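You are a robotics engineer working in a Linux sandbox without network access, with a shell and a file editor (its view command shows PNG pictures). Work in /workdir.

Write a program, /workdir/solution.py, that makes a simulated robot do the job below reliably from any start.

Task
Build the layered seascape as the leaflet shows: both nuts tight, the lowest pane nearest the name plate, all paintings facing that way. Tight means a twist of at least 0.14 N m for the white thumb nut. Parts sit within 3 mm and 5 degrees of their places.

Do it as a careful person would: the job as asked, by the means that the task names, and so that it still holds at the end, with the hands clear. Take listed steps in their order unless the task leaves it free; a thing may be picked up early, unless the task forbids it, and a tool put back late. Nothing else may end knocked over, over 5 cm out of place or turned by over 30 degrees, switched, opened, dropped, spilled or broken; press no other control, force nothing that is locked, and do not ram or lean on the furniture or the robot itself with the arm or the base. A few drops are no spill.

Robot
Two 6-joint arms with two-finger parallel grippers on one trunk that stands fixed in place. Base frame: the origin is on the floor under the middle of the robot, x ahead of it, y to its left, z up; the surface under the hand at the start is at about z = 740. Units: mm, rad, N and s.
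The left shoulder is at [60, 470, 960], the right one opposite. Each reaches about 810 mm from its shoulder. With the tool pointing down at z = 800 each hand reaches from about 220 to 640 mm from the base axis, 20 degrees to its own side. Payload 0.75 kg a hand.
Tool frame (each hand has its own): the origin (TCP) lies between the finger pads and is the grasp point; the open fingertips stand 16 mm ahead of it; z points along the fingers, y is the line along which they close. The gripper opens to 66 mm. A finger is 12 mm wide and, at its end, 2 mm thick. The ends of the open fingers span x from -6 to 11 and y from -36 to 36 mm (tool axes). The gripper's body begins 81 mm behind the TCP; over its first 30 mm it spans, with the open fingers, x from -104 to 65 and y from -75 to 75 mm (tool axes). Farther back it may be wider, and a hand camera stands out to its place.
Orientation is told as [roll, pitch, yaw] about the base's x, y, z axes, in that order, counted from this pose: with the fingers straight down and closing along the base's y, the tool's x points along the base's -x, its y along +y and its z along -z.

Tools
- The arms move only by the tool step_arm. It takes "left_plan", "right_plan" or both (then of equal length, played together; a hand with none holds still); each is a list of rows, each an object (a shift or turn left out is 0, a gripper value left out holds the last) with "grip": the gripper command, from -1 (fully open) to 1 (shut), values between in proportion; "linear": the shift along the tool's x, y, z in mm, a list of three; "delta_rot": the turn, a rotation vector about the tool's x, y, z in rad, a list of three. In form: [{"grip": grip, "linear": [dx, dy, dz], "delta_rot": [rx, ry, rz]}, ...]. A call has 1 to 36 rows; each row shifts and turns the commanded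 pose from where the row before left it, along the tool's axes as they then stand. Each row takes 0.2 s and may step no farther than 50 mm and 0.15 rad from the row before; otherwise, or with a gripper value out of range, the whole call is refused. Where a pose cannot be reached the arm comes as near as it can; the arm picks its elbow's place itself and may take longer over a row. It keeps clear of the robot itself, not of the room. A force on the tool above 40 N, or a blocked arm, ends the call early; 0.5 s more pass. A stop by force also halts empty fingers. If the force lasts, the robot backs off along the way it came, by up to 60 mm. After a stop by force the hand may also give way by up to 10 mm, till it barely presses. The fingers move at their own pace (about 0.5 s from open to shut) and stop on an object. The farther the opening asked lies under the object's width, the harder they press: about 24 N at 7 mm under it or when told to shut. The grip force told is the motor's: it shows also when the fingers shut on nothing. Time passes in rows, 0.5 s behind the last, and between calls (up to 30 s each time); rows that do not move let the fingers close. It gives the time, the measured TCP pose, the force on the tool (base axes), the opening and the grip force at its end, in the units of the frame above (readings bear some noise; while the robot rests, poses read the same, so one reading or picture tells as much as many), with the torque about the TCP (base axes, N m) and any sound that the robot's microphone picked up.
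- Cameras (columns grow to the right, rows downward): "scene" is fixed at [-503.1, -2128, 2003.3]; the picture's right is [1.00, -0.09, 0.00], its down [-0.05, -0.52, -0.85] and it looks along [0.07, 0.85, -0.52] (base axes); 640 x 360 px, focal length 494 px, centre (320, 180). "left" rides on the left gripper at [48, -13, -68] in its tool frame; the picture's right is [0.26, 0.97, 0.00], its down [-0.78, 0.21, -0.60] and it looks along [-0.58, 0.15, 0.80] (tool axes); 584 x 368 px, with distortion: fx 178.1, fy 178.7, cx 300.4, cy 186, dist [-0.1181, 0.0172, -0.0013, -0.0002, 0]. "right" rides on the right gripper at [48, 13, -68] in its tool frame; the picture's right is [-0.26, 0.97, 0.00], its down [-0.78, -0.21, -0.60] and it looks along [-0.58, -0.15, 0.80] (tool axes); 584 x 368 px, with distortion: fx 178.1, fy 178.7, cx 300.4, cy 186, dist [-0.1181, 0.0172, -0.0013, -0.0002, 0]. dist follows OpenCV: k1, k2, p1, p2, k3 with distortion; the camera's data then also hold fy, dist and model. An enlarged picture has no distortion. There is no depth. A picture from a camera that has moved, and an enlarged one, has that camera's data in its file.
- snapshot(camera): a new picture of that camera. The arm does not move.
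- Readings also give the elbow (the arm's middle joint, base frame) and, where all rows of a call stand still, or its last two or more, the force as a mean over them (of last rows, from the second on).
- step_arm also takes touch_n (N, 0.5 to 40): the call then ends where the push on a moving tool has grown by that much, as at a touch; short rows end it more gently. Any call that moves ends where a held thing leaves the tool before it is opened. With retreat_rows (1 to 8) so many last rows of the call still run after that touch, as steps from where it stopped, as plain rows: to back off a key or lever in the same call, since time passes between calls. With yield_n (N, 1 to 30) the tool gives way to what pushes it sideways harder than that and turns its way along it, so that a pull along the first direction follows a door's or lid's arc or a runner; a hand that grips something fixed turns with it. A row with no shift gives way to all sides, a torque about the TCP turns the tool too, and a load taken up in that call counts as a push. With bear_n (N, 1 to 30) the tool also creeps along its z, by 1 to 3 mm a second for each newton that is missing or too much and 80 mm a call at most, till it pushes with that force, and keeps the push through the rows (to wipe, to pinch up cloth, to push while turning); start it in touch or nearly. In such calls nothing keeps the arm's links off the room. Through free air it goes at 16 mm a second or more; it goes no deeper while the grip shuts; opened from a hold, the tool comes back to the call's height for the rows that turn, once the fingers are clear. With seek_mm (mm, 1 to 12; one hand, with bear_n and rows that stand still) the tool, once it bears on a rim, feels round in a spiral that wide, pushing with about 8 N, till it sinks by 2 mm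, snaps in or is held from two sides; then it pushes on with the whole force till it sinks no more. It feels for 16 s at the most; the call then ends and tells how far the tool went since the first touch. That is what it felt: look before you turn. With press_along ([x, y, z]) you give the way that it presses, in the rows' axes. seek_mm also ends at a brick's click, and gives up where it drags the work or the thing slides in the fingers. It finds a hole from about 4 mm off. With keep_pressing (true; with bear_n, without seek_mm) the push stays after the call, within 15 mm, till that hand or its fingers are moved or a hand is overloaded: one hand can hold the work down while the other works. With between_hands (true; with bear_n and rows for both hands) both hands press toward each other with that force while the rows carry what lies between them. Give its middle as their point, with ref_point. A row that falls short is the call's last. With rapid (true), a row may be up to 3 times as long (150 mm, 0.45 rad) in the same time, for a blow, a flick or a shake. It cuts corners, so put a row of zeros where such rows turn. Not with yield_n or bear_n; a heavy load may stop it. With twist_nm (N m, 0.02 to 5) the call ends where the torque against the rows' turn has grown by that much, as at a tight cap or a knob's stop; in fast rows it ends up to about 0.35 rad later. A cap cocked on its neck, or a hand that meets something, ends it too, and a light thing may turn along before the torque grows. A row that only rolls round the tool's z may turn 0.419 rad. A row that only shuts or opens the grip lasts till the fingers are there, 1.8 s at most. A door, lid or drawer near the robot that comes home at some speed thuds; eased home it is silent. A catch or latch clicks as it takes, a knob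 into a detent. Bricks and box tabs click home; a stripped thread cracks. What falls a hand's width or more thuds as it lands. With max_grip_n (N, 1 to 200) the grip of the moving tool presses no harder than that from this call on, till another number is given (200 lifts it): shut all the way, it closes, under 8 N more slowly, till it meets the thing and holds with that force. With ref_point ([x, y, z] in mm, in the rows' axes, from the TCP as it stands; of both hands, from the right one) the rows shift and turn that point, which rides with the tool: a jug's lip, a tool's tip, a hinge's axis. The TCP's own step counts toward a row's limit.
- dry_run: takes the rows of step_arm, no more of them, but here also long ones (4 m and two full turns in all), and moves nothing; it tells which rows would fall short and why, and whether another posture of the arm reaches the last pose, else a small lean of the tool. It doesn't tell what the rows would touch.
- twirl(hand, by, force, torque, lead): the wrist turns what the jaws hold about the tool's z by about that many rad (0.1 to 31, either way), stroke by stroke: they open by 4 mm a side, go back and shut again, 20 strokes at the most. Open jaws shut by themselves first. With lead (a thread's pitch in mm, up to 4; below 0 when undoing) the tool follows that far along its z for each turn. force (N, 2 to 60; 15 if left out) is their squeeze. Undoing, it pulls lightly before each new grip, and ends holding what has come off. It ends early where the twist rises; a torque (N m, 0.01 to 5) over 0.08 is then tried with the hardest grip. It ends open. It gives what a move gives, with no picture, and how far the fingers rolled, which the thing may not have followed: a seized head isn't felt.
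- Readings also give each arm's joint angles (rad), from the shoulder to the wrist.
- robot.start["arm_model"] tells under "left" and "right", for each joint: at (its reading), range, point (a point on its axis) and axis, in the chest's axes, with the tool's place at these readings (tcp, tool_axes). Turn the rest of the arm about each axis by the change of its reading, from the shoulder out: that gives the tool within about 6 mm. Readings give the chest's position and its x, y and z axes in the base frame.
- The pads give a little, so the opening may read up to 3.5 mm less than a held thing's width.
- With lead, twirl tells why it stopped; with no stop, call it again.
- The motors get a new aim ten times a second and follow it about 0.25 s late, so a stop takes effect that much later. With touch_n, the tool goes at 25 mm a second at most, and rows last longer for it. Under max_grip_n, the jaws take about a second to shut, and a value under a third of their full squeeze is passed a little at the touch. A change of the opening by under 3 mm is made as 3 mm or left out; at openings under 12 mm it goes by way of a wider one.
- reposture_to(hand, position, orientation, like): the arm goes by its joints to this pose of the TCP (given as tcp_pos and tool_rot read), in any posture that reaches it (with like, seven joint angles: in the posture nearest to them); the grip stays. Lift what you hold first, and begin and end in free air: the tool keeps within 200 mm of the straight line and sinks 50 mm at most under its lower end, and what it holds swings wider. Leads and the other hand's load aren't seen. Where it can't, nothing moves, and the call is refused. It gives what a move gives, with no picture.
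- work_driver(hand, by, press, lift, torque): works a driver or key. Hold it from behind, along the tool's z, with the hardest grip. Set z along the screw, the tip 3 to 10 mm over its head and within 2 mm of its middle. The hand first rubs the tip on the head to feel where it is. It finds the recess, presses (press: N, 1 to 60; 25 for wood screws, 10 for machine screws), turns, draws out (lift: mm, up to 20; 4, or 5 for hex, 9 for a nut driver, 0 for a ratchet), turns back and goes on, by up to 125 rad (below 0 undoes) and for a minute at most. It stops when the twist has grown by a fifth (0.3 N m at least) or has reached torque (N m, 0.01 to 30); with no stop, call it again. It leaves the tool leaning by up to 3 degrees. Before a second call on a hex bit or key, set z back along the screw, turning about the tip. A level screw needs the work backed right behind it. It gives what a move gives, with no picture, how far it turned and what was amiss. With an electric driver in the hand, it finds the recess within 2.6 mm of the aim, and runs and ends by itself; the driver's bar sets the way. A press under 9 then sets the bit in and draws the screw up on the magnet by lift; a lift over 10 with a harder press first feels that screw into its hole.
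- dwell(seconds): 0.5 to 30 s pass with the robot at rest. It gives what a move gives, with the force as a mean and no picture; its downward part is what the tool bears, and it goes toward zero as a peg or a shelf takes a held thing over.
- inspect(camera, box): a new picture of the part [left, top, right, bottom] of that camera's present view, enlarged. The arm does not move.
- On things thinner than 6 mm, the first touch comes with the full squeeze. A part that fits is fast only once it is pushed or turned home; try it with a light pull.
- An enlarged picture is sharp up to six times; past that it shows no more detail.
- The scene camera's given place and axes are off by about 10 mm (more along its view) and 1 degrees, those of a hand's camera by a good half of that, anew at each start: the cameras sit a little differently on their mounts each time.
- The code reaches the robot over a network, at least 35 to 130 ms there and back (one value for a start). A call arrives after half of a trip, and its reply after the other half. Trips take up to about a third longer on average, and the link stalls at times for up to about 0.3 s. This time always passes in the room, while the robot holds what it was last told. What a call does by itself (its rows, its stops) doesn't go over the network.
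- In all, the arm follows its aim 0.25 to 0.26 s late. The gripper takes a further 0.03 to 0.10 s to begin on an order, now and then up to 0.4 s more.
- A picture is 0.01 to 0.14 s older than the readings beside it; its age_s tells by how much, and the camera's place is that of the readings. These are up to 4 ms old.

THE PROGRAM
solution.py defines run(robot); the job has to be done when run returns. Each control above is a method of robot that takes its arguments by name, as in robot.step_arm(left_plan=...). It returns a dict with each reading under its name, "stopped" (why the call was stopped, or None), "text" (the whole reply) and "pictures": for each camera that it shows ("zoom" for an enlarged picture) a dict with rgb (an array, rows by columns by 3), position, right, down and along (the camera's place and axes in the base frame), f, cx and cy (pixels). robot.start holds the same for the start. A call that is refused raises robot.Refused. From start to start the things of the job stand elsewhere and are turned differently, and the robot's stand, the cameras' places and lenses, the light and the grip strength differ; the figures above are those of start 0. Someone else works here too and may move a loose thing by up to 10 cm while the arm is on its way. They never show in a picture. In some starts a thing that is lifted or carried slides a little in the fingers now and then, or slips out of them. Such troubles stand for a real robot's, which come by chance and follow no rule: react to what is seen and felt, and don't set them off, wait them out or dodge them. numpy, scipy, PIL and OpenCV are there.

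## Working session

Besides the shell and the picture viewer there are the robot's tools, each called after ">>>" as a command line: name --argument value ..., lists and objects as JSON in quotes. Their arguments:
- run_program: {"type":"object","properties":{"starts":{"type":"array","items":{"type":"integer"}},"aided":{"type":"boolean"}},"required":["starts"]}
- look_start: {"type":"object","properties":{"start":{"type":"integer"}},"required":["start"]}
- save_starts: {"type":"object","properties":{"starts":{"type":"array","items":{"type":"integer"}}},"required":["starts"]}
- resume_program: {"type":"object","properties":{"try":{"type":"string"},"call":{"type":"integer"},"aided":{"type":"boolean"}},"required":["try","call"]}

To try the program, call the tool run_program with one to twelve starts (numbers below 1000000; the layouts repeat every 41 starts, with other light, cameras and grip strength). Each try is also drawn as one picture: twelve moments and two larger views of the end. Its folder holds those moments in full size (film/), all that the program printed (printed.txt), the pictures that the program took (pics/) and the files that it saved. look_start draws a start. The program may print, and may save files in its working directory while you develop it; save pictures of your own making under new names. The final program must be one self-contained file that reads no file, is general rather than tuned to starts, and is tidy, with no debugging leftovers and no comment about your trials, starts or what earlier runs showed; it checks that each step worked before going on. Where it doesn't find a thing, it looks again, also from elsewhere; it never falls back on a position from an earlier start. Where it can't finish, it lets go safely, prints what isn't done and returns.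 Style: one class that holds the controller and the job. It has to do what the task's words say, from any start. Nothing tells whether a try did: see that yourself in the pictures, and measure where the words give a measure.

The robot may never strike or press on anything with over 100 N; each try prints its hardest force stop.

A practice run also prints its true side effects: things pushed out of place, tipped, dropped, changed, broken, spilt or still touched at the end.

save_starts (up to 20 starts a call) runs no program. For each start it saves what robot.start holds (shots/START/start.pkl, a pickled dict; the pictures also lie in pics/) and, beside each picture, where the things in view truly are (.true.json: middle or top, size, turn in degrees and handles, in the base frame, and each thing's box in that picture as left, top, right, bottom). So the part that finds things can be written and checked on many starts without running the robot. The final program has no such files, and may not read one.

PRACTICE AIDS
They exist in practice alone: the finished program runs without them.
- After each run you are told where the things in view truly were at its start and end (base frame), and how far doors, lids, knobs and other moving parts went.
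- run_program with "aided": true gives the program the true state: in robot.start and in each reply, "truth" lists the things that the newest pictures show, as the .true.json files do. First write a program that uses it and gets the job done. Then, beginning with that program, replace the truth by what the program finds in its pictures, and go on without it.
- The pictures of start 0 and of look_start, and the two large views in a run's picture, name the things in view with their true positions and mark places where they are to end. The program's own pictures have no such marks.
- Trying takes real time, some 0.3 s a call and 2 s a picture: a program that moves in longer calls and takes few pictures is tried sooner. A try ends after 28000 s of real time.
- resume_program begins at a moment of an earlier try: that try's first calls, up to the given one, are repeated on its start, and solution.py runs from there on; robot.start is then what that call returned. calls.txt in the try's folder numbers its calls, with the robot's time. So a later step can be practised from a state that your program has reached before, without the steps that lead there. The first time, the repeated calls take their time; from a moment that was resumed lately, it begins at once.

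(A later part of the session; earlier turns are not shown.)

```bash
cd /workdir && wc -l src/*.py && cat cfg.json && ls dev
```

```text
   182 src/a_geom.py
   431 src/b_shapes.py
   325 src/c_core.py
   224 src/d_motion.py
   214 src/e_find.py
   160 src/f_plan.py
   552 src/g_skill.py
     4 src/z_run.py
  2092 total
{"to":"sunset"}
aims.py
cams007.pkl
cams008.pkl
e1.py
e2.py
e3.py
e4.py
e5.py
e6.py
env.py
grab.py
hooks.py
ins.sh
j1.py
j2.py
k1.py
k2.py
kin0.py
l1.py
l2.py
lg.sh
lib0.py
off.py
off2.py
p1.py
p2.py
raw.py
rec.py
rp.py
rr.py
sum.sh
t1.py
t2.py
t3.py
t4.py
t5.py
t6.py
t7.py
t8.py
tune.py
u1.py
u2.py
u3.py
u4.py
u5.py
v0.py
w1.py
w10.py
w11.py
w12.py
w2.py
w3.py
w4.py
w5.py
w6.py
w7.py
w8.py
w9.py
x1.py
x2.py
x3.py
x4.py
y1.py
y2.py
zooms.pkl
```

```bash
cd /workdir && cat src/e_find.py
```

```text
    # ------------------------------------------------------------ finding things

    def top_view(self, views, height):
        """Log colours of the plane at this height as seen from above, and where they are known."""
        points = np.dstack([GRID, np.full(GRID.shape[:2], height)])
        layers, weights = [], []
        for view in views:
            camera, lens = self.camera(view), self.lens(view)
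            local = carry(inv(camera), points)
            coarse = local[1::3, 1::3]
            shown = in_sight(view, coarse.reshape(-1, 3), lens, self.blockers(view, None))
            shown = cv2.resize(shown.reshape(coarse.shape[:2]).astype(np.uint8), GRID.shape[1::-1])
            feather = np.clip(cv2.distanceTransform(shown, cv2.DIST_L2, 3) / 6 - 0.3, 0, 1)
            steep = (camera[2, 3] - height) / norm(local, axis=2)
            weights.append(feather * steep ** 8 * (steep > 0.4))
            layers.append(np.log(sample(view.image, project(view, local, lens)) + 10))
        layers, weights = np.array(layers), np.array(weights)[..., None]
        total = weights.sum(0) + 1e-9
        rough = (layers * weights).sum(0) / total
        for layer, weight in zip(layers, weights[..., 0]):
            if (weight > 0.05).any():
                layer -= np.median((layer - rough)[weight > 0.05], axis=0)
        return (layers * weights).sum(0) / total, total[..., 0] > 1e-4

    def match(self, thing, views, poses, shift, yaw, tilt=0.003):
        """Takes the thing to lie about at whichever of these poses the pictures bear out best, if any."""
        former, best = thing.pose, (-np.inf, None)
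        for M in poses:
            thing.pose, fits = M, []
            for view in views:
                fit = self.sight(view, thing.shape, lambda _: M, self.blockers(view, thing), resting(M, shift, yaw, tilt))
                if self.telling(view, thing, fit):
                    fits.append((fit.size, fit.share, self.camera(view) @ fit.pose))
            merit = sum(size * (share - 0.6) for size, share, _ in fits)
            if merit > best[0] and sum(size * (share - thing.least_share - 0.1) for size, share, _ in fits) > 0:
                found = max(fits, key=lambda fit: fit[0])[2]
                best = merit, found if tilt > 0.01 else slid(M, found)
        if best[1] is None:
            thing.pose = former
            return False
        self.put(thing, None, best[1], resting(best[1], 1.5 * shift, yaw, tilt))
        return any([self.see(view, thing) for view in views])

    def survey(self):
        """Pictures of the whole table from high up, in postures that also tell the arms' errors."""
        views = []
        for hand in SIDE:
            self.withdraw(hand)
        for hand, side in SIDE.items():
            if self.arms[hand].held is None:
                for x, y, z, yaw, ahead, out in SURVEY:
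                    lean = radians([out * side, -ahead, 0])
                    self.travel(hand, pose(lean, (x, y * side, z)) @ spin(Z, radians(yaw * side)) @ DOWN, grip=-1)
                    views.append(self.photograph(hand))
                self.see_fingers(*views[-len(SURVEY):])
                self.withdraw(hand)
        return views

    def find_base(self, views):
        """Finds the base, but for a half turn."""
        spots = []
        for view in views:
            logs, known = self.top_view([view], FLOOR + DECK)
            spots += [(*spot, view) for spot in patches(np.clip(warmth(logs), 0, 1), known, (165, 165), 22,
                                                        radians(np.arange(0, 90, 15)), 1)]
        spots.sort(key=lambda spot: -spot[0])
        for _, x, y, yaw, view in spots:
            if self.match(self.base, [view], flat(x, y, yaw + np.arange(4) * pi / 2), 8, 0.12):
                if sum(bool(self.see(spot[-1], self.base)) for spot in spots if spot[-1] is not view) >= 2:
                    return True
        self.base.pose = None
        return False

    def find_name_plate(self):
        """Turns the base's frame so that the name plate is toward its -x."""
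        y, z = np.meshgrid(np.linspace(-1, 1, 15), np.linspace(5, 11, 4))
        patch = np.stack([np.full(y.size, -92), y.ravel(), z.ravel()], 1)
        for turn in sorted((0, pi), key=lambda turn: -np.cos(yaw_of(self.base.pose) + turn)) * 2:
            face = self.base.pose @ spin(Z, turn)
            view = self.view_from(carry(face, (-92, 0, 12)), 170, face[:3, 0] - Z)
            if view is None or not self.see(view, self.base, resting(self.base.pose, 2, 0.01)):
                continue
            tones = []
            for points in (patch * [1, 26, 1], patch * [1, 25, 1] + 62 * np.outer(np.sign(y), Y)):
                local = carry(inv(self.camera(view)) @ self.base.pose @ spin(Z, turn), points)
                local = local[in_sight(view, local, self.lens(view), self.blockers(view, None))]
                if len(local) > 15:
                    colours = sample(view.image, project(view, local, self.lens(view))[None])
                    tones.append(np.median(warmth(np.log(colours + 10))))
            if len(tones) == 2 and tones[1] > 0.25 and not 0.45 < tones[0] / tones[1] < 0.7:
                half = spin(Z, turn + pi * (tones[0] > 0.6 * tones[1]))
                self.base.pose = self.base.pose @ half
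                self.cov[self.base.block] = adjoint(half) @ self.cov[self.base.block]
                self.cov[:, self.base.block] = self.cov[:, self.base.block] @ adjoint(half).T
                return
        raise RuntimeError("the name plate can't be seen")

    def find_board(self, views):
        logs, known = self.top_view(views, FLOOR + 4)
        M = find_board(warmth(logs), known)
        self.put(self.board, None, M, resting(M, 4, 0.015))
        self.put(self.leaflet, self.board, LEAFLET_ON_BOARD, 0)
        for pane, (x, y) in zip(self.panes, HOLDERS):
            pane.origin = self.board, flat(x, y, -pi / 2, 0)
            self.put(pane, *pane.origin, IN_HOLDER + LEANING)
        return sum(bool(self.see(view, self.board)) for view in views) >= 3

    def spots(self, thing, views):
        """Where the pictures show something like this thing, on the table or else on the base: x, y, yaw, height."""
        points = np.dstack([GRID, 0 * GRID[..., 0]])
        local = carry(inv(self.frame(self.board)), points)
        on_table = (local[..., 0] > -305) & (abs(local[..., 1]) < np.where(local[..., 0] < 50, 480, 405))
        on_base = (abs(carry(inv(self.base.pose), points)[..., :2]) < 115).all(2)
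        size = np.ptp(thing.shape.corners, axis=0)[:2] - 4
        yaws = radians([0, 45] if thing.kind == "nut" else np.arange(0, 180, 6))
        twins = [self.frame(other)[:2, 3] for other in self.things
                 if other is not thing and other.name == thing.name and self.known(other)]
        for height, area, least, count in ((0, on_table, 0.05, 5), (DECK, on_base, 0.2, 2),
                                           (DECK + RAIL_HEIGHT, on_base, 0.2, 2)):
            logs, known = self.top_view(views, FLOOR + height + 12)
            known = cv2.erode((known & area).astype(np.uint8), np.ones((5, 5))) > 0
            for contrast, x, y, yaw in patches(thing.feature(logs), known, size, 3 + size[1] / 3.5, yaws, count):
                if contrast > least and all(norm(twin - (x, y)) > 20 for twin in twins):
                    yield x, y, yaw, FLOOR + height

    def examine(self, thing, x, y, yaw, height, tilt):
        """Looks at a spot from near by; true if the thing lies there, in any way.

        A second match about the place found settles which side is up, and which notch or lamp is which.
        """
        length = np.ptp(thing.shape.corners, axis=0).max()
        spot = np.array([x, y, height])
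        view = self.view_from(spot + 12 * Z, 170 + length / 4, points=spot + box(-1, 1, -1, 1, 0, 0) * (35 + length / 4))
        heights = {height} if height > FLOOR else set(np.minimum(self.ground(spot + box(-6, 6, -6, 6, 0, 0)), FLOOR))
        for shift, turn, slides in ((5, 0.12, (0,)), (2.5, 0.04, (0, PITCH, -PITCH) if length > 100 else (0,))):
            poses = []
            for roll, height, slide in itertools.product(range(4), heights, slides):
                turns = (0, pi) if thing.kind != "nut" else np.arange(12) * pi / 6 if roll == 1 else (0,)
                poses += [flat(x, y, yaw + more, height) @ move(slide * X) @ lying(thing.shape, roll) for more in turns]
            if view is None or not self.match(thing, [view], move(60 * tilt * Z) @ poses, shift, turn, tilt):
                return False
            (x, y, _), yaw = carry(thing.pose, thing.shape.middle), yaw_of(thing.pose)
        return True

    def find_pane(self, pane, views, last):
        """Finds a pane that stands or has fallen near where it was last: first its main colour, then its edges.

        These may now be dim, with the painting under the glass.
        """
        def cover(poses):
            total = (np.minimum(carry(poses, shape.corners)[..., 2].min(1) - TABLE, 0) / 50
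                     - (norm((poses - last)[:, :2, 3], axis=1) / 250) ** 2)
            for view, image in zip(views, images):
                M = inv(self.camera(view)) @ poses
                ray = carry(M, shape.middle)
                facing = (ray * M[:, :3, 1]).sum(1) / norm(ray, axis=1)
                inside, outside = (sample(image, project(view, carry(M, points), self.lens(view))).mean(1)
                                   for points in (shape.painted, shape.border))
                total += abs(facing) * np.maximum(np.where(facing > 0, *(inside - 0.7 * outside).T) - 0.3, -0.1)
            return total

        shape, rng, images = pane.shape, np.random.default_rng(0), []
        centre, shape.bold = move(shape.painted.mean(0)), 0.05
        for view in views:
            felt = carry(inv(self.camera(view)) @ self.frame(self.board), cloud(box(-260, 260, -370, 370, 0, 0), 20))
            felt = felt[in_sight(view, felt, self.lens(view), [])]
            images.append(likeness(view, shape, project(view, felt, self.lens(view))))
        x, y, yaw = rng.normal([*last[:2, 3], yaw_of(last)], [65, 65, 0.4], (4000, 3)).T
        poses = flat(x, y, yaw, FLOOR + rng.exponential(25, 4000)) @ spin(X, rng.uniform(-1.9, 1.9, 4000)) @ inv(centre)
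        for size in np.geomspace(12, 1, 16):
            best = poses[np.argsort(-cover(poses))[:40]]
            steps = untwist(rng.normal(0, size * np.repeat([0.015, 0.7], 3), (20, 40, 6)))
            poses = np.vstack([best, *(best @ centre @ steps @ inv(centre))])
        return self.match(pane, views, [last, best[0], best[0] @ centre @ spin(X, pi) @ inv(centre)], 4, 0.06, 0.06)

    def search(self, thing, views):
        """Finds a thing that lies on the table: in these pictures, or else in new ones of all the table."""
        last = self.frame(thing) if self.known(thing) else None
        for tilt in (0.003, 0.003, 0.12):
            thing.pose = None
            if thing is self.base:
                if self.find_base(views):
                    return self.find_name_plate()
            elif thing.kind == "pane":
                if self.find_pane(thing, views, last):
                    return
            elif views and any(self.examine(thing, *spot, tilt) for spot in self.spots(thing, views)):
                return
            views = self.survey()
        raise RuntimeError(f"the {thing.name} can't be found")

    def locate(self, thing):
        """Looks from several sides at the place where a thing is missed, and then searches for it.

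        A loose part may have rolled over, and a loose pane is easily mistaken for its neighbours.
        """
        last, loose = self.frame(thing), thing.carrier is None and thing is not self.base
        top = np.r_[carry(last, thing.shape.middle)[:2], carry(last, thing.shape.cloud)[:, 2].max()]
        ways, distance, views = np.array([X, Y, -Y, -X]) - 2.5 * Z, 250, []
        if thing.kind == "pane":
            ways, distance = carry(spin(Z, yaw_of(last)), np.array([Y, -Y, Y + X, Y - X]) - 1.5 * Z), 190
        elif loose and self.examine(thing, *top[:2], yaw_of(last), FLOOR, 0.003):
            return
        for view in filter(None, (self.view_from(top, distance, way) for way in ways)):
            views.append(view)
            if loose:
                self.see(view, self.board)
            elif thing is self.base:
                if self.check(view, thing) or self.match(thing, views, [last], 6, 0.08):
                    return
            elif self.check(view, thing.carrier) and self.see(view, thing, ASKEW + self.unrest(thing)):
                return
        self.search(thing, views)
```

```bash
cd /workdir && cat src/g_skill.py | head -290
```

```text
    # ------------------------------------------------------------ handling

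    def unrest(self, thing):
        """Covariance of a move that the thing may have made unseen."""
        if isinstance(thing.carrier, str):
            return spread_about(move(-PINCH) @ thing.pose, SLIP)
        if thing.carrier is None:
            return resting(thing.pose, 1.5, 0.015)
        return (IN_HOLDER if thing.carrier is self.board else IN_SEAT) + LEANING * (thing.kind == "pane")

    def check(self, view, thing):
        return self.see(view, thing, self.unrest(thing))

    def holding(self, hand, thing):
        return thing.width - 4.2 < self.opening(hand) < thing.width + 3

    def hover(self, hand, thing, goal, opening):
        """Takes the empty hand over its goal at the thing; gives its picture from there, if it arrives."""
        over = move(HOVER * Z) @ goal
        self.make_room(hand, over)
        self.sync(hand)
        if not self.travel(hand, over, grip=grip_for(opening)):
            return None
        view = self.photograph(hand)
        self.see_fingers(view)
        if isinstance(thing.carrier, Record):
            self.see(view, thing.carrier)
        return view

    def descend(self, hand, goal):
        """Takes the open fingers straight down round a thing; false if they meet something."""
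        self.glide(hand, [move(HOVER * Z) @ goal, move(21 * Z) @ goal], pace=0.5)
        return self.glide(hand, [move(9 * Z) @ goal], pace=0.4) and self.lower(hand, goal)

    def take_hold(self, thing, plan):
        """Shuts the fingers on the thing in the planned grasp; false if it isn't where it was or the grasp fails.

        A pane shows only edge on to the hand that takes it, so it is looked at beforehand.
        """
        def shifted():
            return norm((self.stance(thing) - planned)[:3, 3]) > 8
        hand, planned = plan.hand, self.stance(thing)
        if isinstance(thing.carrier, str):
            self.post_watcher(thing.carrier)
            self.watch(thing.carrier, thing, self.unrest(thing) + ASKEW)
        elif thing.kind == "pane" and thing.carrier is not None:
            self.locate(thing)
        view = None if shifted() else self.hover(hand, thing, self.stance(thing) @ plan.grasp, plan.opening)
        if view is None:
            return False
        if thing.kind != "pane" and not self.check(view, thing):
            self.locate(thing)
            return False
        if shifted():
            return False
        goal = self.stance(thing) @ plan.grasp
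        if self.descend(hand, goal):
            self.grip(hand, 0)
            if self.holding(hand, thing):
                return True
        self.arms[hand].failed.append(goal)
        self.let_go(hand, thing)
        if not isinstance(thing.carrier, str):
            self.miss(thing)
        return False

    def miss(self, thing):
        """Looks for a thing that may have been pushed or fallen; a pane no longer counts as standing in its slot."""
        if thing.kind == "pane":
            self.put(thing, None, self.frame(thing), ASKEW)
        self.locate(thing)

    def let_go(self, hand, thing, away=Z):
        """Opens the fingers and takes them off the thing. Between panes they stay close together."""
        self.arms[hand].held = None
        self.grip(hand, thing.width + (5 if self.opening(hand) < 16 and thing.kind == "pane" else SPREAD))
        self.glide(hand, [within_reach(hand, move(HOVER * away) @ self.tool(hand))], pace=0.6)

    def pick(self, thing, plan):
        """Takes the thing up, or out of the other hand; false if it isn't where it was."""
        hand, carrier = plan.hand, thing.carrier
        if not self.take_hold(thing, plan):
            return False
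        M = self.stance(thing)
        found = twist(inv(self.tool(hand)) @ M @ plan.grasp) * [0, 1, 0, 1, 0, 1]
        if thing.kind != "pane" or carrier is self.board:
            thing.origin = carrier, inv(self.frame(carrier)) @ M
        thing.grasp = plan.grasp
        self.put(thing, hand, untwist(found) @ inv(plan.grasp), 0)
        self.doubt(thing, 0.25 * self.unrest(thing))
        self.arms[hand].held = thing
        if isinstance(carrier, str):
            self.let_go(carrier, thing, -self.tool(carrier)[:3, 2])
        else:
            self.glide(hand, [move(HOVER * Z) @ self.tool(hand)], pace=0.4)
        return True

    def release(self, hand, thing, carrier, M):
        """Lets go of the thing, which is at M in this carrier's frame."""
        self.let_go(hand, thing)
        self.put(thing, carrier, M, 0)
        self.doubt(thing, self.unrest(thing))

    def recover(self, thing, seat=None):
        """Finds a thing that has slipped out of the fingers, first in its holder or seat if it was over that."""
        M = self.frame(thing)
        places = [(None, flat(*M[:2, 3], yaw_of(M))), thing.origin] + ([] if seat is None else [(self.base, seat)])
        near = [place for place in places if norm((self.frame(place[0]) @ place[1] - M)[:2, 3]) < 15]
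        self.release(thing.carrier, thing, *near[-1])
        self.miss(thing)

    def set_down(self, hand, carrier, M):
        """Stands the held thing at M in this carrier's frame."""
        def tool(height):
            return move(height * Z) @ self.frame(carrier) @ M @ inv(thing.pose)
        thing = self.arms[hand].held
        self.make_room(hand, tool(0))
        self.travel(hand, tool(26))
        view = self.photograph(hand)
        if carrier is not None:
            self.see(view, carrier)
        self.check(view, thing)
        self.glide(hand, [tool(14)], pace=0.4)
        if not self.lower(hand, tool(-0.5)):
            self.lower(hand, tool(-0.5), (1, 4))
        self.release(hand, thing, carrier, M)
        if thing.kind == "pane" or not self.check(self.photograph(hand), thing):
            self.locate(thing)

    def tool_for(self, thing, M):
        """The tool's pose that brings the held thing to M in the base's frame."""
        return self.frame(self.base) @ M @ inv(thing.pose)

    def post_watcher(self, hand):
        """Sets the other hand where it sees the face of the held pane, which this hand sees only edge on."""
        pane = self.arms[hand].held
        toward = self.base.pose[:3, :3] @ (1, 0.7 * SIDE[hand], -0.8)
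        swept = np.vstack([self.around(OTHER[hand]) + self.base.pose[:3, :3] @ (-12, y, 0) for y in (-60, 0, 60)])
        found = self.lookout(carry(self.frame(pane), 1.4 * pane.shape.middle), 220, toward, swept)
        if found is not None:
            self.travel(*found, grip=-1)

    def watch(self, hand, thing, motion):
        """Looks at the base and at the thing over it or in it; tells of each whether it is there."""
        views = [self.photograph(hand)]
        if thing.kind == "pane":
            points = np.vstack([carry(self.frame(part), part.shape.corners) for part in (thing, self.base)])
            views.insert(0, self.photograph(OTHER[hand], points))
        return self.see_in(views, self.base, self.unrest(self.base)), self.see_in(views, thing, motion)

    def astray(self, thing, M, upright=False):
        """How far the thing's corners are, or once upright would be, from their places at M in the base's frame."""
        corners, here = thing.shape.corners, self.stance(thing) if upright else self.frame(thing)
        return carry(inv(self.frame(self.base) @ M) @ here, corners) - corners

    def approach(self, hand, M):
        """Brings the held thing to M, just over the base, with the base in sight."""
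        thing = self.arms[hand].held
        for _ in range(3):
            over = self.tool_for(thing, move(16 * Z) @ M)
            arriving = norm((over - self.tool(hand))[:2, 3]) > 45
            if arriving:
                self.make_room(hand, over)
            self.travel(hand, over)
            if arriving and thing.kind == "pane":
                self.post_watcher(hand)
            if self.watch(hand, thing, self.unrest(thing))[0]:
                break
            self.locate(self.base)
        self.glide(hand, [self.tool_for(thing, move(7 * Z) @ M)], pace=0.4)
        self.watch(hand, thing, self.unrest(thing))
        self.glide(hand, [self.tool_for(thing, M)], pace=0.4)

    def easiest_way(self, hand, seat):
        """The way in that suits the arm; if the thing has turned in the fingers, the one that turns it back."""
        thing = self.arms[hand].held
        ways = seat @ ways_in(thing)
        tools = self.tool_for(thing, ways[:, 0])
        turned = norm(twist(inv(self.frame(self.base) @ seat @ thing.grasp) @ tools)[:, :3], axis=1)
        return ways[np.argmin(np.minimum(self.effort(hand, tools), 50) + stretch(hand, tools) / 100
                              + 2 * tools[:, 2, 2] + 12 * turned)]

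    def insert(self, hand, seat):
        """Takes the held thing into its seat. Where it stands on something instead, tries a little aside.

        What holds fast as it is lifted for the next try is in.
        """
        thing = self.arms[hand].held
        for number, radius in enumerate((0, 0, 0, 1.5, 1.5, 1.5, 2.5, 2.5, 2.5)):
            aside = move(radius * carry(spin(Z, 2.4 * number), X))
            way = aside @ self.easiest_way(hand, seat)
            self.approach(hand, way[0])
            for step, row in zip(way[1:], thing.way[1:]):
                goal = self.tool_for(thing, step)
                if not (self.lower(hand, goal, row[5:]) or self.lower(hand, goal, (3, 4))):
                    break
            if self.entered(hand, seat):
                return True
            here = self.tool(hand)
            lifted = move((self.tool_for(thing, move(8 * Z) @ way[0]) - here)[2, 3] * Z) @ here
            self.glide(hand, [lifted], pace=0.4, free=False)
            if (lifted - self.tool(hand))[2, 3] > 6:
                self.glide(hand, [here], pace=0.4, free=False)
                return True
        return False

    def entered(self, hand, seat):
        """Looks whether the held thing is well down in its seat."""
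        thing = self.arms[hand].held
        self.watch(hand, thing, self.unrest(thing))
        return self.astray(thing, seat)[:, 2].max() < thing.short and (thing.kind != "nut" or self.start_thread(hand))

    def start_thread(self, hand):
        """Gives the held nut its first turn; true if the stud then holds it against a push from the side."""
        self.roll(hand, STROKE)
        turned, base = self.tool(hand), self.frame(self.base)
        self.glide(hand, [move(-2 * Z) @ turned @ move(9 * Y)], pace=0.4, free=False)
        self.check(self.photograph(hand), self.base)
        gone = inv(self.frame(self.base)) @ self.tool(hand) - inv(base) @ turned
        self.glide(hand, [turned], pace=0.4, free=False)
        return norm(gone[:2, 3]) < 4.5

    def review(self, hand, thing):
        """Looks at a thing just left in the base."""
        if not all(self.watch(hand, thing, self.unrest(thing) if thing.kind == "pane" else ASKEW)):
            self.locate(thing)

    def sits(self, thing, seat, above=0, upright=False):
        """Whether the thing is in this seat, or at most so far above it."""
        astray = self.astray(thing, seat, upright)
        astray[:, 2] -= np.clip(astray[:, 2].mean(), 0, above)
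        return thing.carrier is self.base and norm(astray.mean(0)) < 2.2 + above / 3 and abs(astray).max() < 4 + above / 3

    def straighten(self, pane, seat):
        """Stands a pane upright that leans in its notches, with its top edge loose between the fingertips."""
        plan = self.plan(pane, skip=self.panes)
        if plan.cost == np.inf:
            return
        hand, grasp = plan.hand, move(10 * Z) @ plan.grasp
        if self.hover(hand, pane, self.frame(pane) @ grasp, pane.width + 9):
            if self.descend(hand, self.frame(pane) @ grasp):
                self.glide(hand, [self.stance(pane) @ grasp], pace=0.3)
            self.release(hand, pane, self.base, seat)
            self.locate(pane)

    def straddle(self, hand, nut):
        """Centres the open fingers round a nut on its stud, wound back for a stroke."""
        def goal(height=0):
            M = self.frame(self.base) @ move(nut.pose[:3, 3] + (20 + height) * Z)
            return M @ self.wound_back(hand, M @ DOWN) @ DOWN @ move(-2.5 * X)
        for _ in range(4):
            if norm((self.tool(hand) - goal())[:3, 3]) > 25:
                self.make_room(hand, goal())
                self.travel(hand, goal(HOVER), grip=grip_for(nut.width + 11))
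            view = self.photograph(hand)
            self.see_fingers(view)
            if not self.check(view, self.base):
                self.let_go(hand, nut)
                self.locate(self.base)
                continue
            if norm((self.tool(hand) - goal())[:3, 3]) < 2.4:
                return
            self.glide(hand, [move((goal(14) - self.tool(hand))[2, 3] * Z) @ self.tool(hand), goal(14)], pace=0.5)
            self.glide(hand, [goal(6)], pace=0.4)
            self.lower(hand, goal())

    def screw(self, nut, seat):
        """Runs the started nut down its stud, stroke by stroke; true once it is tight on the rail."""
        at = self.frame(self.base) @ seat[None]
        hand = min(SIDE, key=lambda hand: (self.efforts(hand, nut, at) + upright_only(nut)).min())
        free = min(FREE_RUN - 2 * STROKE, 2 * pi * (self.astray(nut, seat)[:, 2].mean() + 1))
        self.put(nut, self.base, seat, 0)
        tight, misses = False, 0
        for _ in range(10):
            self.straddle(hand, nut)
            quick = np.clip(free, 0, 2 * STROKE)
            self.roll(hand, quick - STROKE, 0)
            free -= quick
            misses = 0 if self.holding(hand, nut) else misses + 1
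            tight = self.tighten(hand, nut, quick - STROKE)
            if tight or misses == 2:
                break
            self.roll(hand, -STROKE, nut.width + 11)
        self.release(hand, nut, self.base, seat)
        self.review(hand, nut)
        return tight and self.sits(nut, seat, 1)

    def tighten(self, hand, nut, roll):
        """Turns the nut on by small steps; true once it resists with well over the twist asked or the pads slip."""
```

```bash
cd /workdir && cat src/g_skill.py | tail -n +291
```

```text
        twists = [0] * 5
        while roll < STROKE - 0.01 and self.holding(hand, nut):
            roll += 0.08 if twists[-1] > 0.8 * NUT_TWIST else 0.2
            self.roll(hand, roll)
            twists.append(self.twist_felt(hand))
            if min(twists[-2:]) > 1.7 * NUT_TWIST or min(twists[-5:]) > 0.8 * NUT_TWIST < max(twists[-5:]) - 0.08:
                return True
        return False

    def drag(self, goal):
        """Slides the base to this place and then turns it there, holding it by the light bar."""
        base = self.base
        for _ in range(8):
            shift = (goal - base.pose)[:3, 3] * [1, 1, 0]
            turn = np.clip(wrap(yaw_of(goal) - yaw_of(base.pose)), -2.4, 2.4)
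            plan = self.plan(base, None, upright_only(base), (base, self.bar))
            sliding = norm(shift) > 14 or abs(turn) > 0.25 and plan.cost == np.inf
            if sliding:
                plan = self.plan(base, move([shift]) @ base.pose, 0, (base, self.bar))
            if plan.cost == np.inf or not sliding and abs(turn) <= 0.25:
                return
            hand = plan.hand
            if not sliding and abs(self.roll_at(hand, base.pose @ plan.grasp) - turn / 2) > pi / 2:
                plan.grasp = spin(Z, pi) @ plan.grasp
            if not self.take_hold(base, plan):
                continue
            start, tool = base.pose, self.tool(hand)
            if sliding:
                shares = 0.1, 1 + 10 / max(norm(shift), 10)
                self.glide(hand, [move(shift * share - 3 * Z) @ tool for share in shares], pace=0.3, free=False)
            else:
                self.roll(hand, self.roll_at(hand, tool) - turn - 0.25 * np.sign(turn), pace=0.25)
            M = self.tool(hand) @ inv(tool) @ start
            base.pose = flat(*M[:2, 3], yaw_of(M))
            self.let_go(hand, base)
            view = self.photograph(hand)
            if not self.match(base, [view], [start, *line(start, base.pose, 9)], 3, 0.04):
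                self.locate(base)
                view = self.photograph(hand)
            if not self.see(view, self.bar, ASKEW):
                self.locate(self.bar)
            self.mount(self.bar, BAR_SEATS)

    def make_way(self, thing):
        """Slides a pane outward in its holder, if that lets a hand get at the thing much better."""
        best = Record(cost=min(self.plan(thing).cost, 60) - 3, pane=None)
        for pane, (x, y) in zip(self.panes, HOLDERS):
            rest = pane.pose
            if pane.carrier is self.board and norm((self.frame(pane) - self.frame(thing))[:2, 3]) < 130:
                others = KDTree(self.obstacles(pane, self.board))
                for shift in (45, 70) if best.cost > 2 else ():
                    goal = pane.pose = flat(x, y + shift * np.sign(y), -pi / 2, 0)
                    cost = self.plan(thing).cost + shift / 30 if norm((goal - rest)[:2, 3]) > 12 else np.inf
                    if cost < best.cost and others.query(carry(self.frame(pane), pane.shape.cloud))[0].min() > 2:
                        best = Record(cost=cost, pane=pane, goal=goal)
                    pane.pose = rest
        if best.pane is None:
            return False
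        pane, goal = best.pane, best.goal
        plan = self.plan(pane, self.frame(self.board) @ goal[None])
        if plan.cost < np.inf and self.take_hold(pane, plan):
            shift = (self.frame(self.board) @ goal - self.frame(pane))[:3, 3]
            self.glide(plan.hand, [move(shift + Z) @ self.tool(plan.hand)], pace=0.2, free=False)
            self.release(plan.hand, pane, self.board, goal)
            self.locate(pane)
        return plan.cost < np.inf

    def turn_over(self, thing):
        """Takes a rail or the bar that lies on its side or back to a free place, and lets it roll on to the next face."""
        M, usual = self.frame(thing), (thing.grasps, thing.width)
        quarters = round(np.arctan2(M[2, 1], M[2, 2]) / (pi / 2))
        rest = lying(thing.shape, quarters)
        _, thing.width, height = np.ptp(carry(rest, thing.shape.corners), axis=0)
        thing.grasps = inv(rest) @ grasps((-55, -33, -11, 11, 33, 55), height - 5, (0, pi), LEANS)
        tilted = lying(thing.shape, 0.38 * quarters) if abs(quarters) == 1 else move(22 * Z) @ lying(thing.shape, 0.62 * quarters)
        places, room = self.free_places(thing, np.empty((0, 3)))
        try:
            plan = self.plan(thing, places @ tilted, (60 / room[:, None]) ** 2)
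            if plan.cost == np.inf:
                raise RuntimeError(f"no hand can turn the {thing.name} over")
            if self.pick(thing, plan):
                self.set_down(plan.hand, None, places[plan.goal] @ tilted)
        finally:
            thing.grasps, thing.width = usual

    def scoop(self, pane, seat):
        """Takes up a lying pane by its side and holds it upright for the other hand."""
        plan = self.plan_scoop(pane, self.frame(self.base) @ seat)
        if plan.cost == np.inf:
            raise RuntimeError(f"no finger gets under the {pane.name}")
        hand, view = plan.hand, self.hover(plan.hand, pane, plan.way[0], SCOOP_OPENING)
        if view is None or self.see(view, self.board) is False or not self.check(view, pane):
            return self.locate(pane)
        way = self.scoop_way(pane, plan.grasp, plan.slope)
        if self.descend(hand, way[0]) and self.glide(hand, way[1:2], pace=0.2, free=False):
            self.grip(hand, 0)
            self.glide(hand, way[2:], pace=0.3, free=False)
        if not self.holding(hand, pane):
            self.arms[hand].failed.append(way[1])
            self.let_go(hand, pane, -self.tool(hand)[:3, 2])
            return self.locate(pane)
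        self.put(pane, hand, inv(plan.grasp), 0)
        self.doubt(pane, 4 * self.unrest(pane))
        self.arms[hand].held = pane
        self.glide(hand, [within_reach(hand, move(HOVER * Z) @ self.tool(hand))], pace=0.4)
        self.make_room(hand, plan.meeting @ plan.grasp)
        self.travel(hand, plan.meeting @ plan.grasp)

    # ------------------------------------------------------------ the job

    def stage(self, thing, goals, extra=0, avoid=np.empty((0, 3))):
        """Moves the thing about the felt till one grasp takes it to one of the goals; gives that plan."""
        for _ in range(8):
            in_the_way = (norm((avoid - self.frame(thing)[:3, 3])[:, :2], axis=1) < 26).any()
            plan = Record(cost=np.inf) if in_the_way else self.plan(thing, goals, extra)
            if thing.carrier is not None or thing.kind == "pane" or plan.cost < 7:
                break
            if self.make_way(thing):
                continue
            relay = self.relay(thing, goals, extra, avoid)
            if plan.cost <= relay.cost + 3:
                break
            try:
                if self.pick(thing, relay):
                    self.set_down(relay.hand, None, relay.place)
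            except LookupError:
                self.recover(thing)
        if plan.cost == np.inf:
            raise RuntimeError(f"no hand can take the {thing.name} to its place")
        return plan

    def mount(self, thing, seats):
        """Puts a part into one of these seats; takes it anew if it slips from the fingers, has fallen or sits badly.

        A nut is only started on its stud.
        """
        is_nut = thing.kind == "nut"
        for attempt in range(12):
            if any(self.sits(thing, seat, 6 * is_nut, upright=attempt > 6) for seat in seats):
                return
            fallen, left_at = thing.carrier is None and self.frame(thing)[2, 2] < 0.72, None
            try:
                if thing.kind == "pane" and self.sits(thing, seats[0], upright=True):
                    self.straighten(thing, seats[0])
                elif fallen and thing.kind == "pane":
                    self.scoop(thing, seats[0])
                elif fallen and not is_nut:
                    self.turn_over(thing)
                else:
                    plan = self.stage(thing, self.frame(self.base) @ seats, upright_only(thing) if is_nut else 0)
                    left_at = move(5.5 * is_nut * Z) @ seats[plan.goal]
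                    if self.pick(thing, plan):
                        self.place(plan.hand, seats[plan.goal], left_at)
            except LookupError:
                self.recover(thing, left_at)
        raise RuntimeError(f"the {thing.name} doesn't go into its place")

    def place(self, hand, seat, left_at):
        """Leaves the held thing in its seat, or else where it came from."""
        thing = self.arms[hand].held
        if thing.kind == "nut":
            seat = seat @ self.wound_back(hand, self.tool_for(thing, seat))
        if self.insert(hand, seat):
            self.release(hand, thing, self.base, left_at)
            self.review(hand, thing)
        else:
            self.set_down(hand, *thing.origin)

    def share_out(self, pair, seats):
        """Pairs two like parts with the two sides of the base, so that each has an easy way."""
        def cost(thing, side):
            here, goals = self.frame(thing), seats(side)
            return min(self.onward(thing, here[None], goals)[0], 10) + norm((goals[0] - here)[:2, 3]) / 50
        sides = min(((1, -1), (-1, 1)), key=lambda sides: sum(map(cost, pair, sides)))
        return list(zip(pair, sides))

    def find_all(self):
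        for _ in range(3):
            views = self.survey()
            if self.find_base(views) and self.find_board(views):
                break
        else:
            raise RuntimeError("the base and its board can't be found")
        for thing in [self.bar, *self.rails, *self.nuts]:
            self.search(thing, views)
        self.find_name_plate()

    def fit_rails(self):
        for rail, side in self.share_out(self.rails, lambda side: self.base.pose @ rail_seat(side)[None]):
            self.mount(rail, rail_seat(side)[None])
            self.base.shape, rail.pose = joined(self.base.shape, rail.shape, rail_seat(side)), None
            self.base.least_share = rail.least_share

    def bring_base_near(self):
        """Clears the nuts out of the base's way, each to its side, and slides the base to where the hands reach it."""
        way, poses = self.way_home(), []
        for start, goal in itertools.pairwise(way):
            moved = move((goal - start)[:3, 3]) @ start
            poses += [start, *line(start, moved), *line(moved, goal)]
        swept = carry(np.array(poses), cloud(box(-92, 92, -92, 92, 0, 0), 15)).reshape(-1, 3)
        for nut, side in self.share_out(self.nuts, lambda side: way[-1] @ nut_seats(side)):
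            self.stage(nut, way[-1] @ nut_seats(side), upright_only(nut), swept)
        for goal in way[1:]:
            self.drag(goal)

    def fit_nuts(self):
        for nut, side in self.share_out(self.nuts, lambda side: self.base.pose @ nut_seats(side)):
            seats = nut_seats(side)
            for _ in range(4):
                self.mount(nut, seats)
                if self.screw(nut, min(seats, key=lambda seat: norm(seat - nut.pose))):
                    break
            else:
                raise RuntimeError("a nut doesn't get tight")

    def true_up(self):
        """Looks over the finished row from the front, and straightens the panes that a finger has tipped."""
        seats = [pane_seat(number) for number in range(len(self.panes))]
        for aside in (0.3, -0.3, 0, 0.3):
            base = self.frame(self.base)
            view = self.view_from(carry(base, (15, 0, 95)), 220, base[:3, :3] @ (1, aside, -1.2),
                                  carry(base, box(-92, 92, -92, 92, 20, 130)))
            if view is not None and self.check(view, self.base):
                leaning = [(pane, seat) for pane, seat in zip(self.panes, seats)
                           if self.check(view, pane) and not self.sits(pane, seat)]
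                if not leaning:
                    return
                for pane, seat in reversed(leaning):
                    self.straighten(pane, seat)
        raise RuntimeError("the panes aren't seen to stand upright")

    def give_up(self):
        """Stands what is held back where it came from."""
        for hand, arm in self.arms.items():
            thing = arm.held
            if thing is not None:
                    self.set_down(hand, *thing.origin)
                arm.held = None
            self.grip(hand, 66)

    def build(self):
        """The steps of the leaflet, in their order."""
        steps = [("finding the parts", self.find_all),
                 ("the light bar", functools.partial(self.mount, self.bar, BAR_SEATS)),
                 ("the rails", self.fit_rails),
                 ("bringing the base within reach", self.bring_base_near),
                 ("the nuts", self.fit_nuts)]
        steps += [("the " + pane.name, functools.partial(self.mount, pane, pane_seat(number)[None]))
                  for number, pane in enumerate(self.panes)]
        steps.append(("the last check", self.true_up))
        for number, (_, step) in enumerate(steps):
            try:
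                step()
            except Exception as trouble:
                print(f"Stopped: {trouble}. Not done: {', '.join(name for name, _ in steps[number:])}.")
                self.give_up()
                break
        else:
            print("The seascape is built.")
        for hand in SIDE:
            self.withdraw(hand)
```

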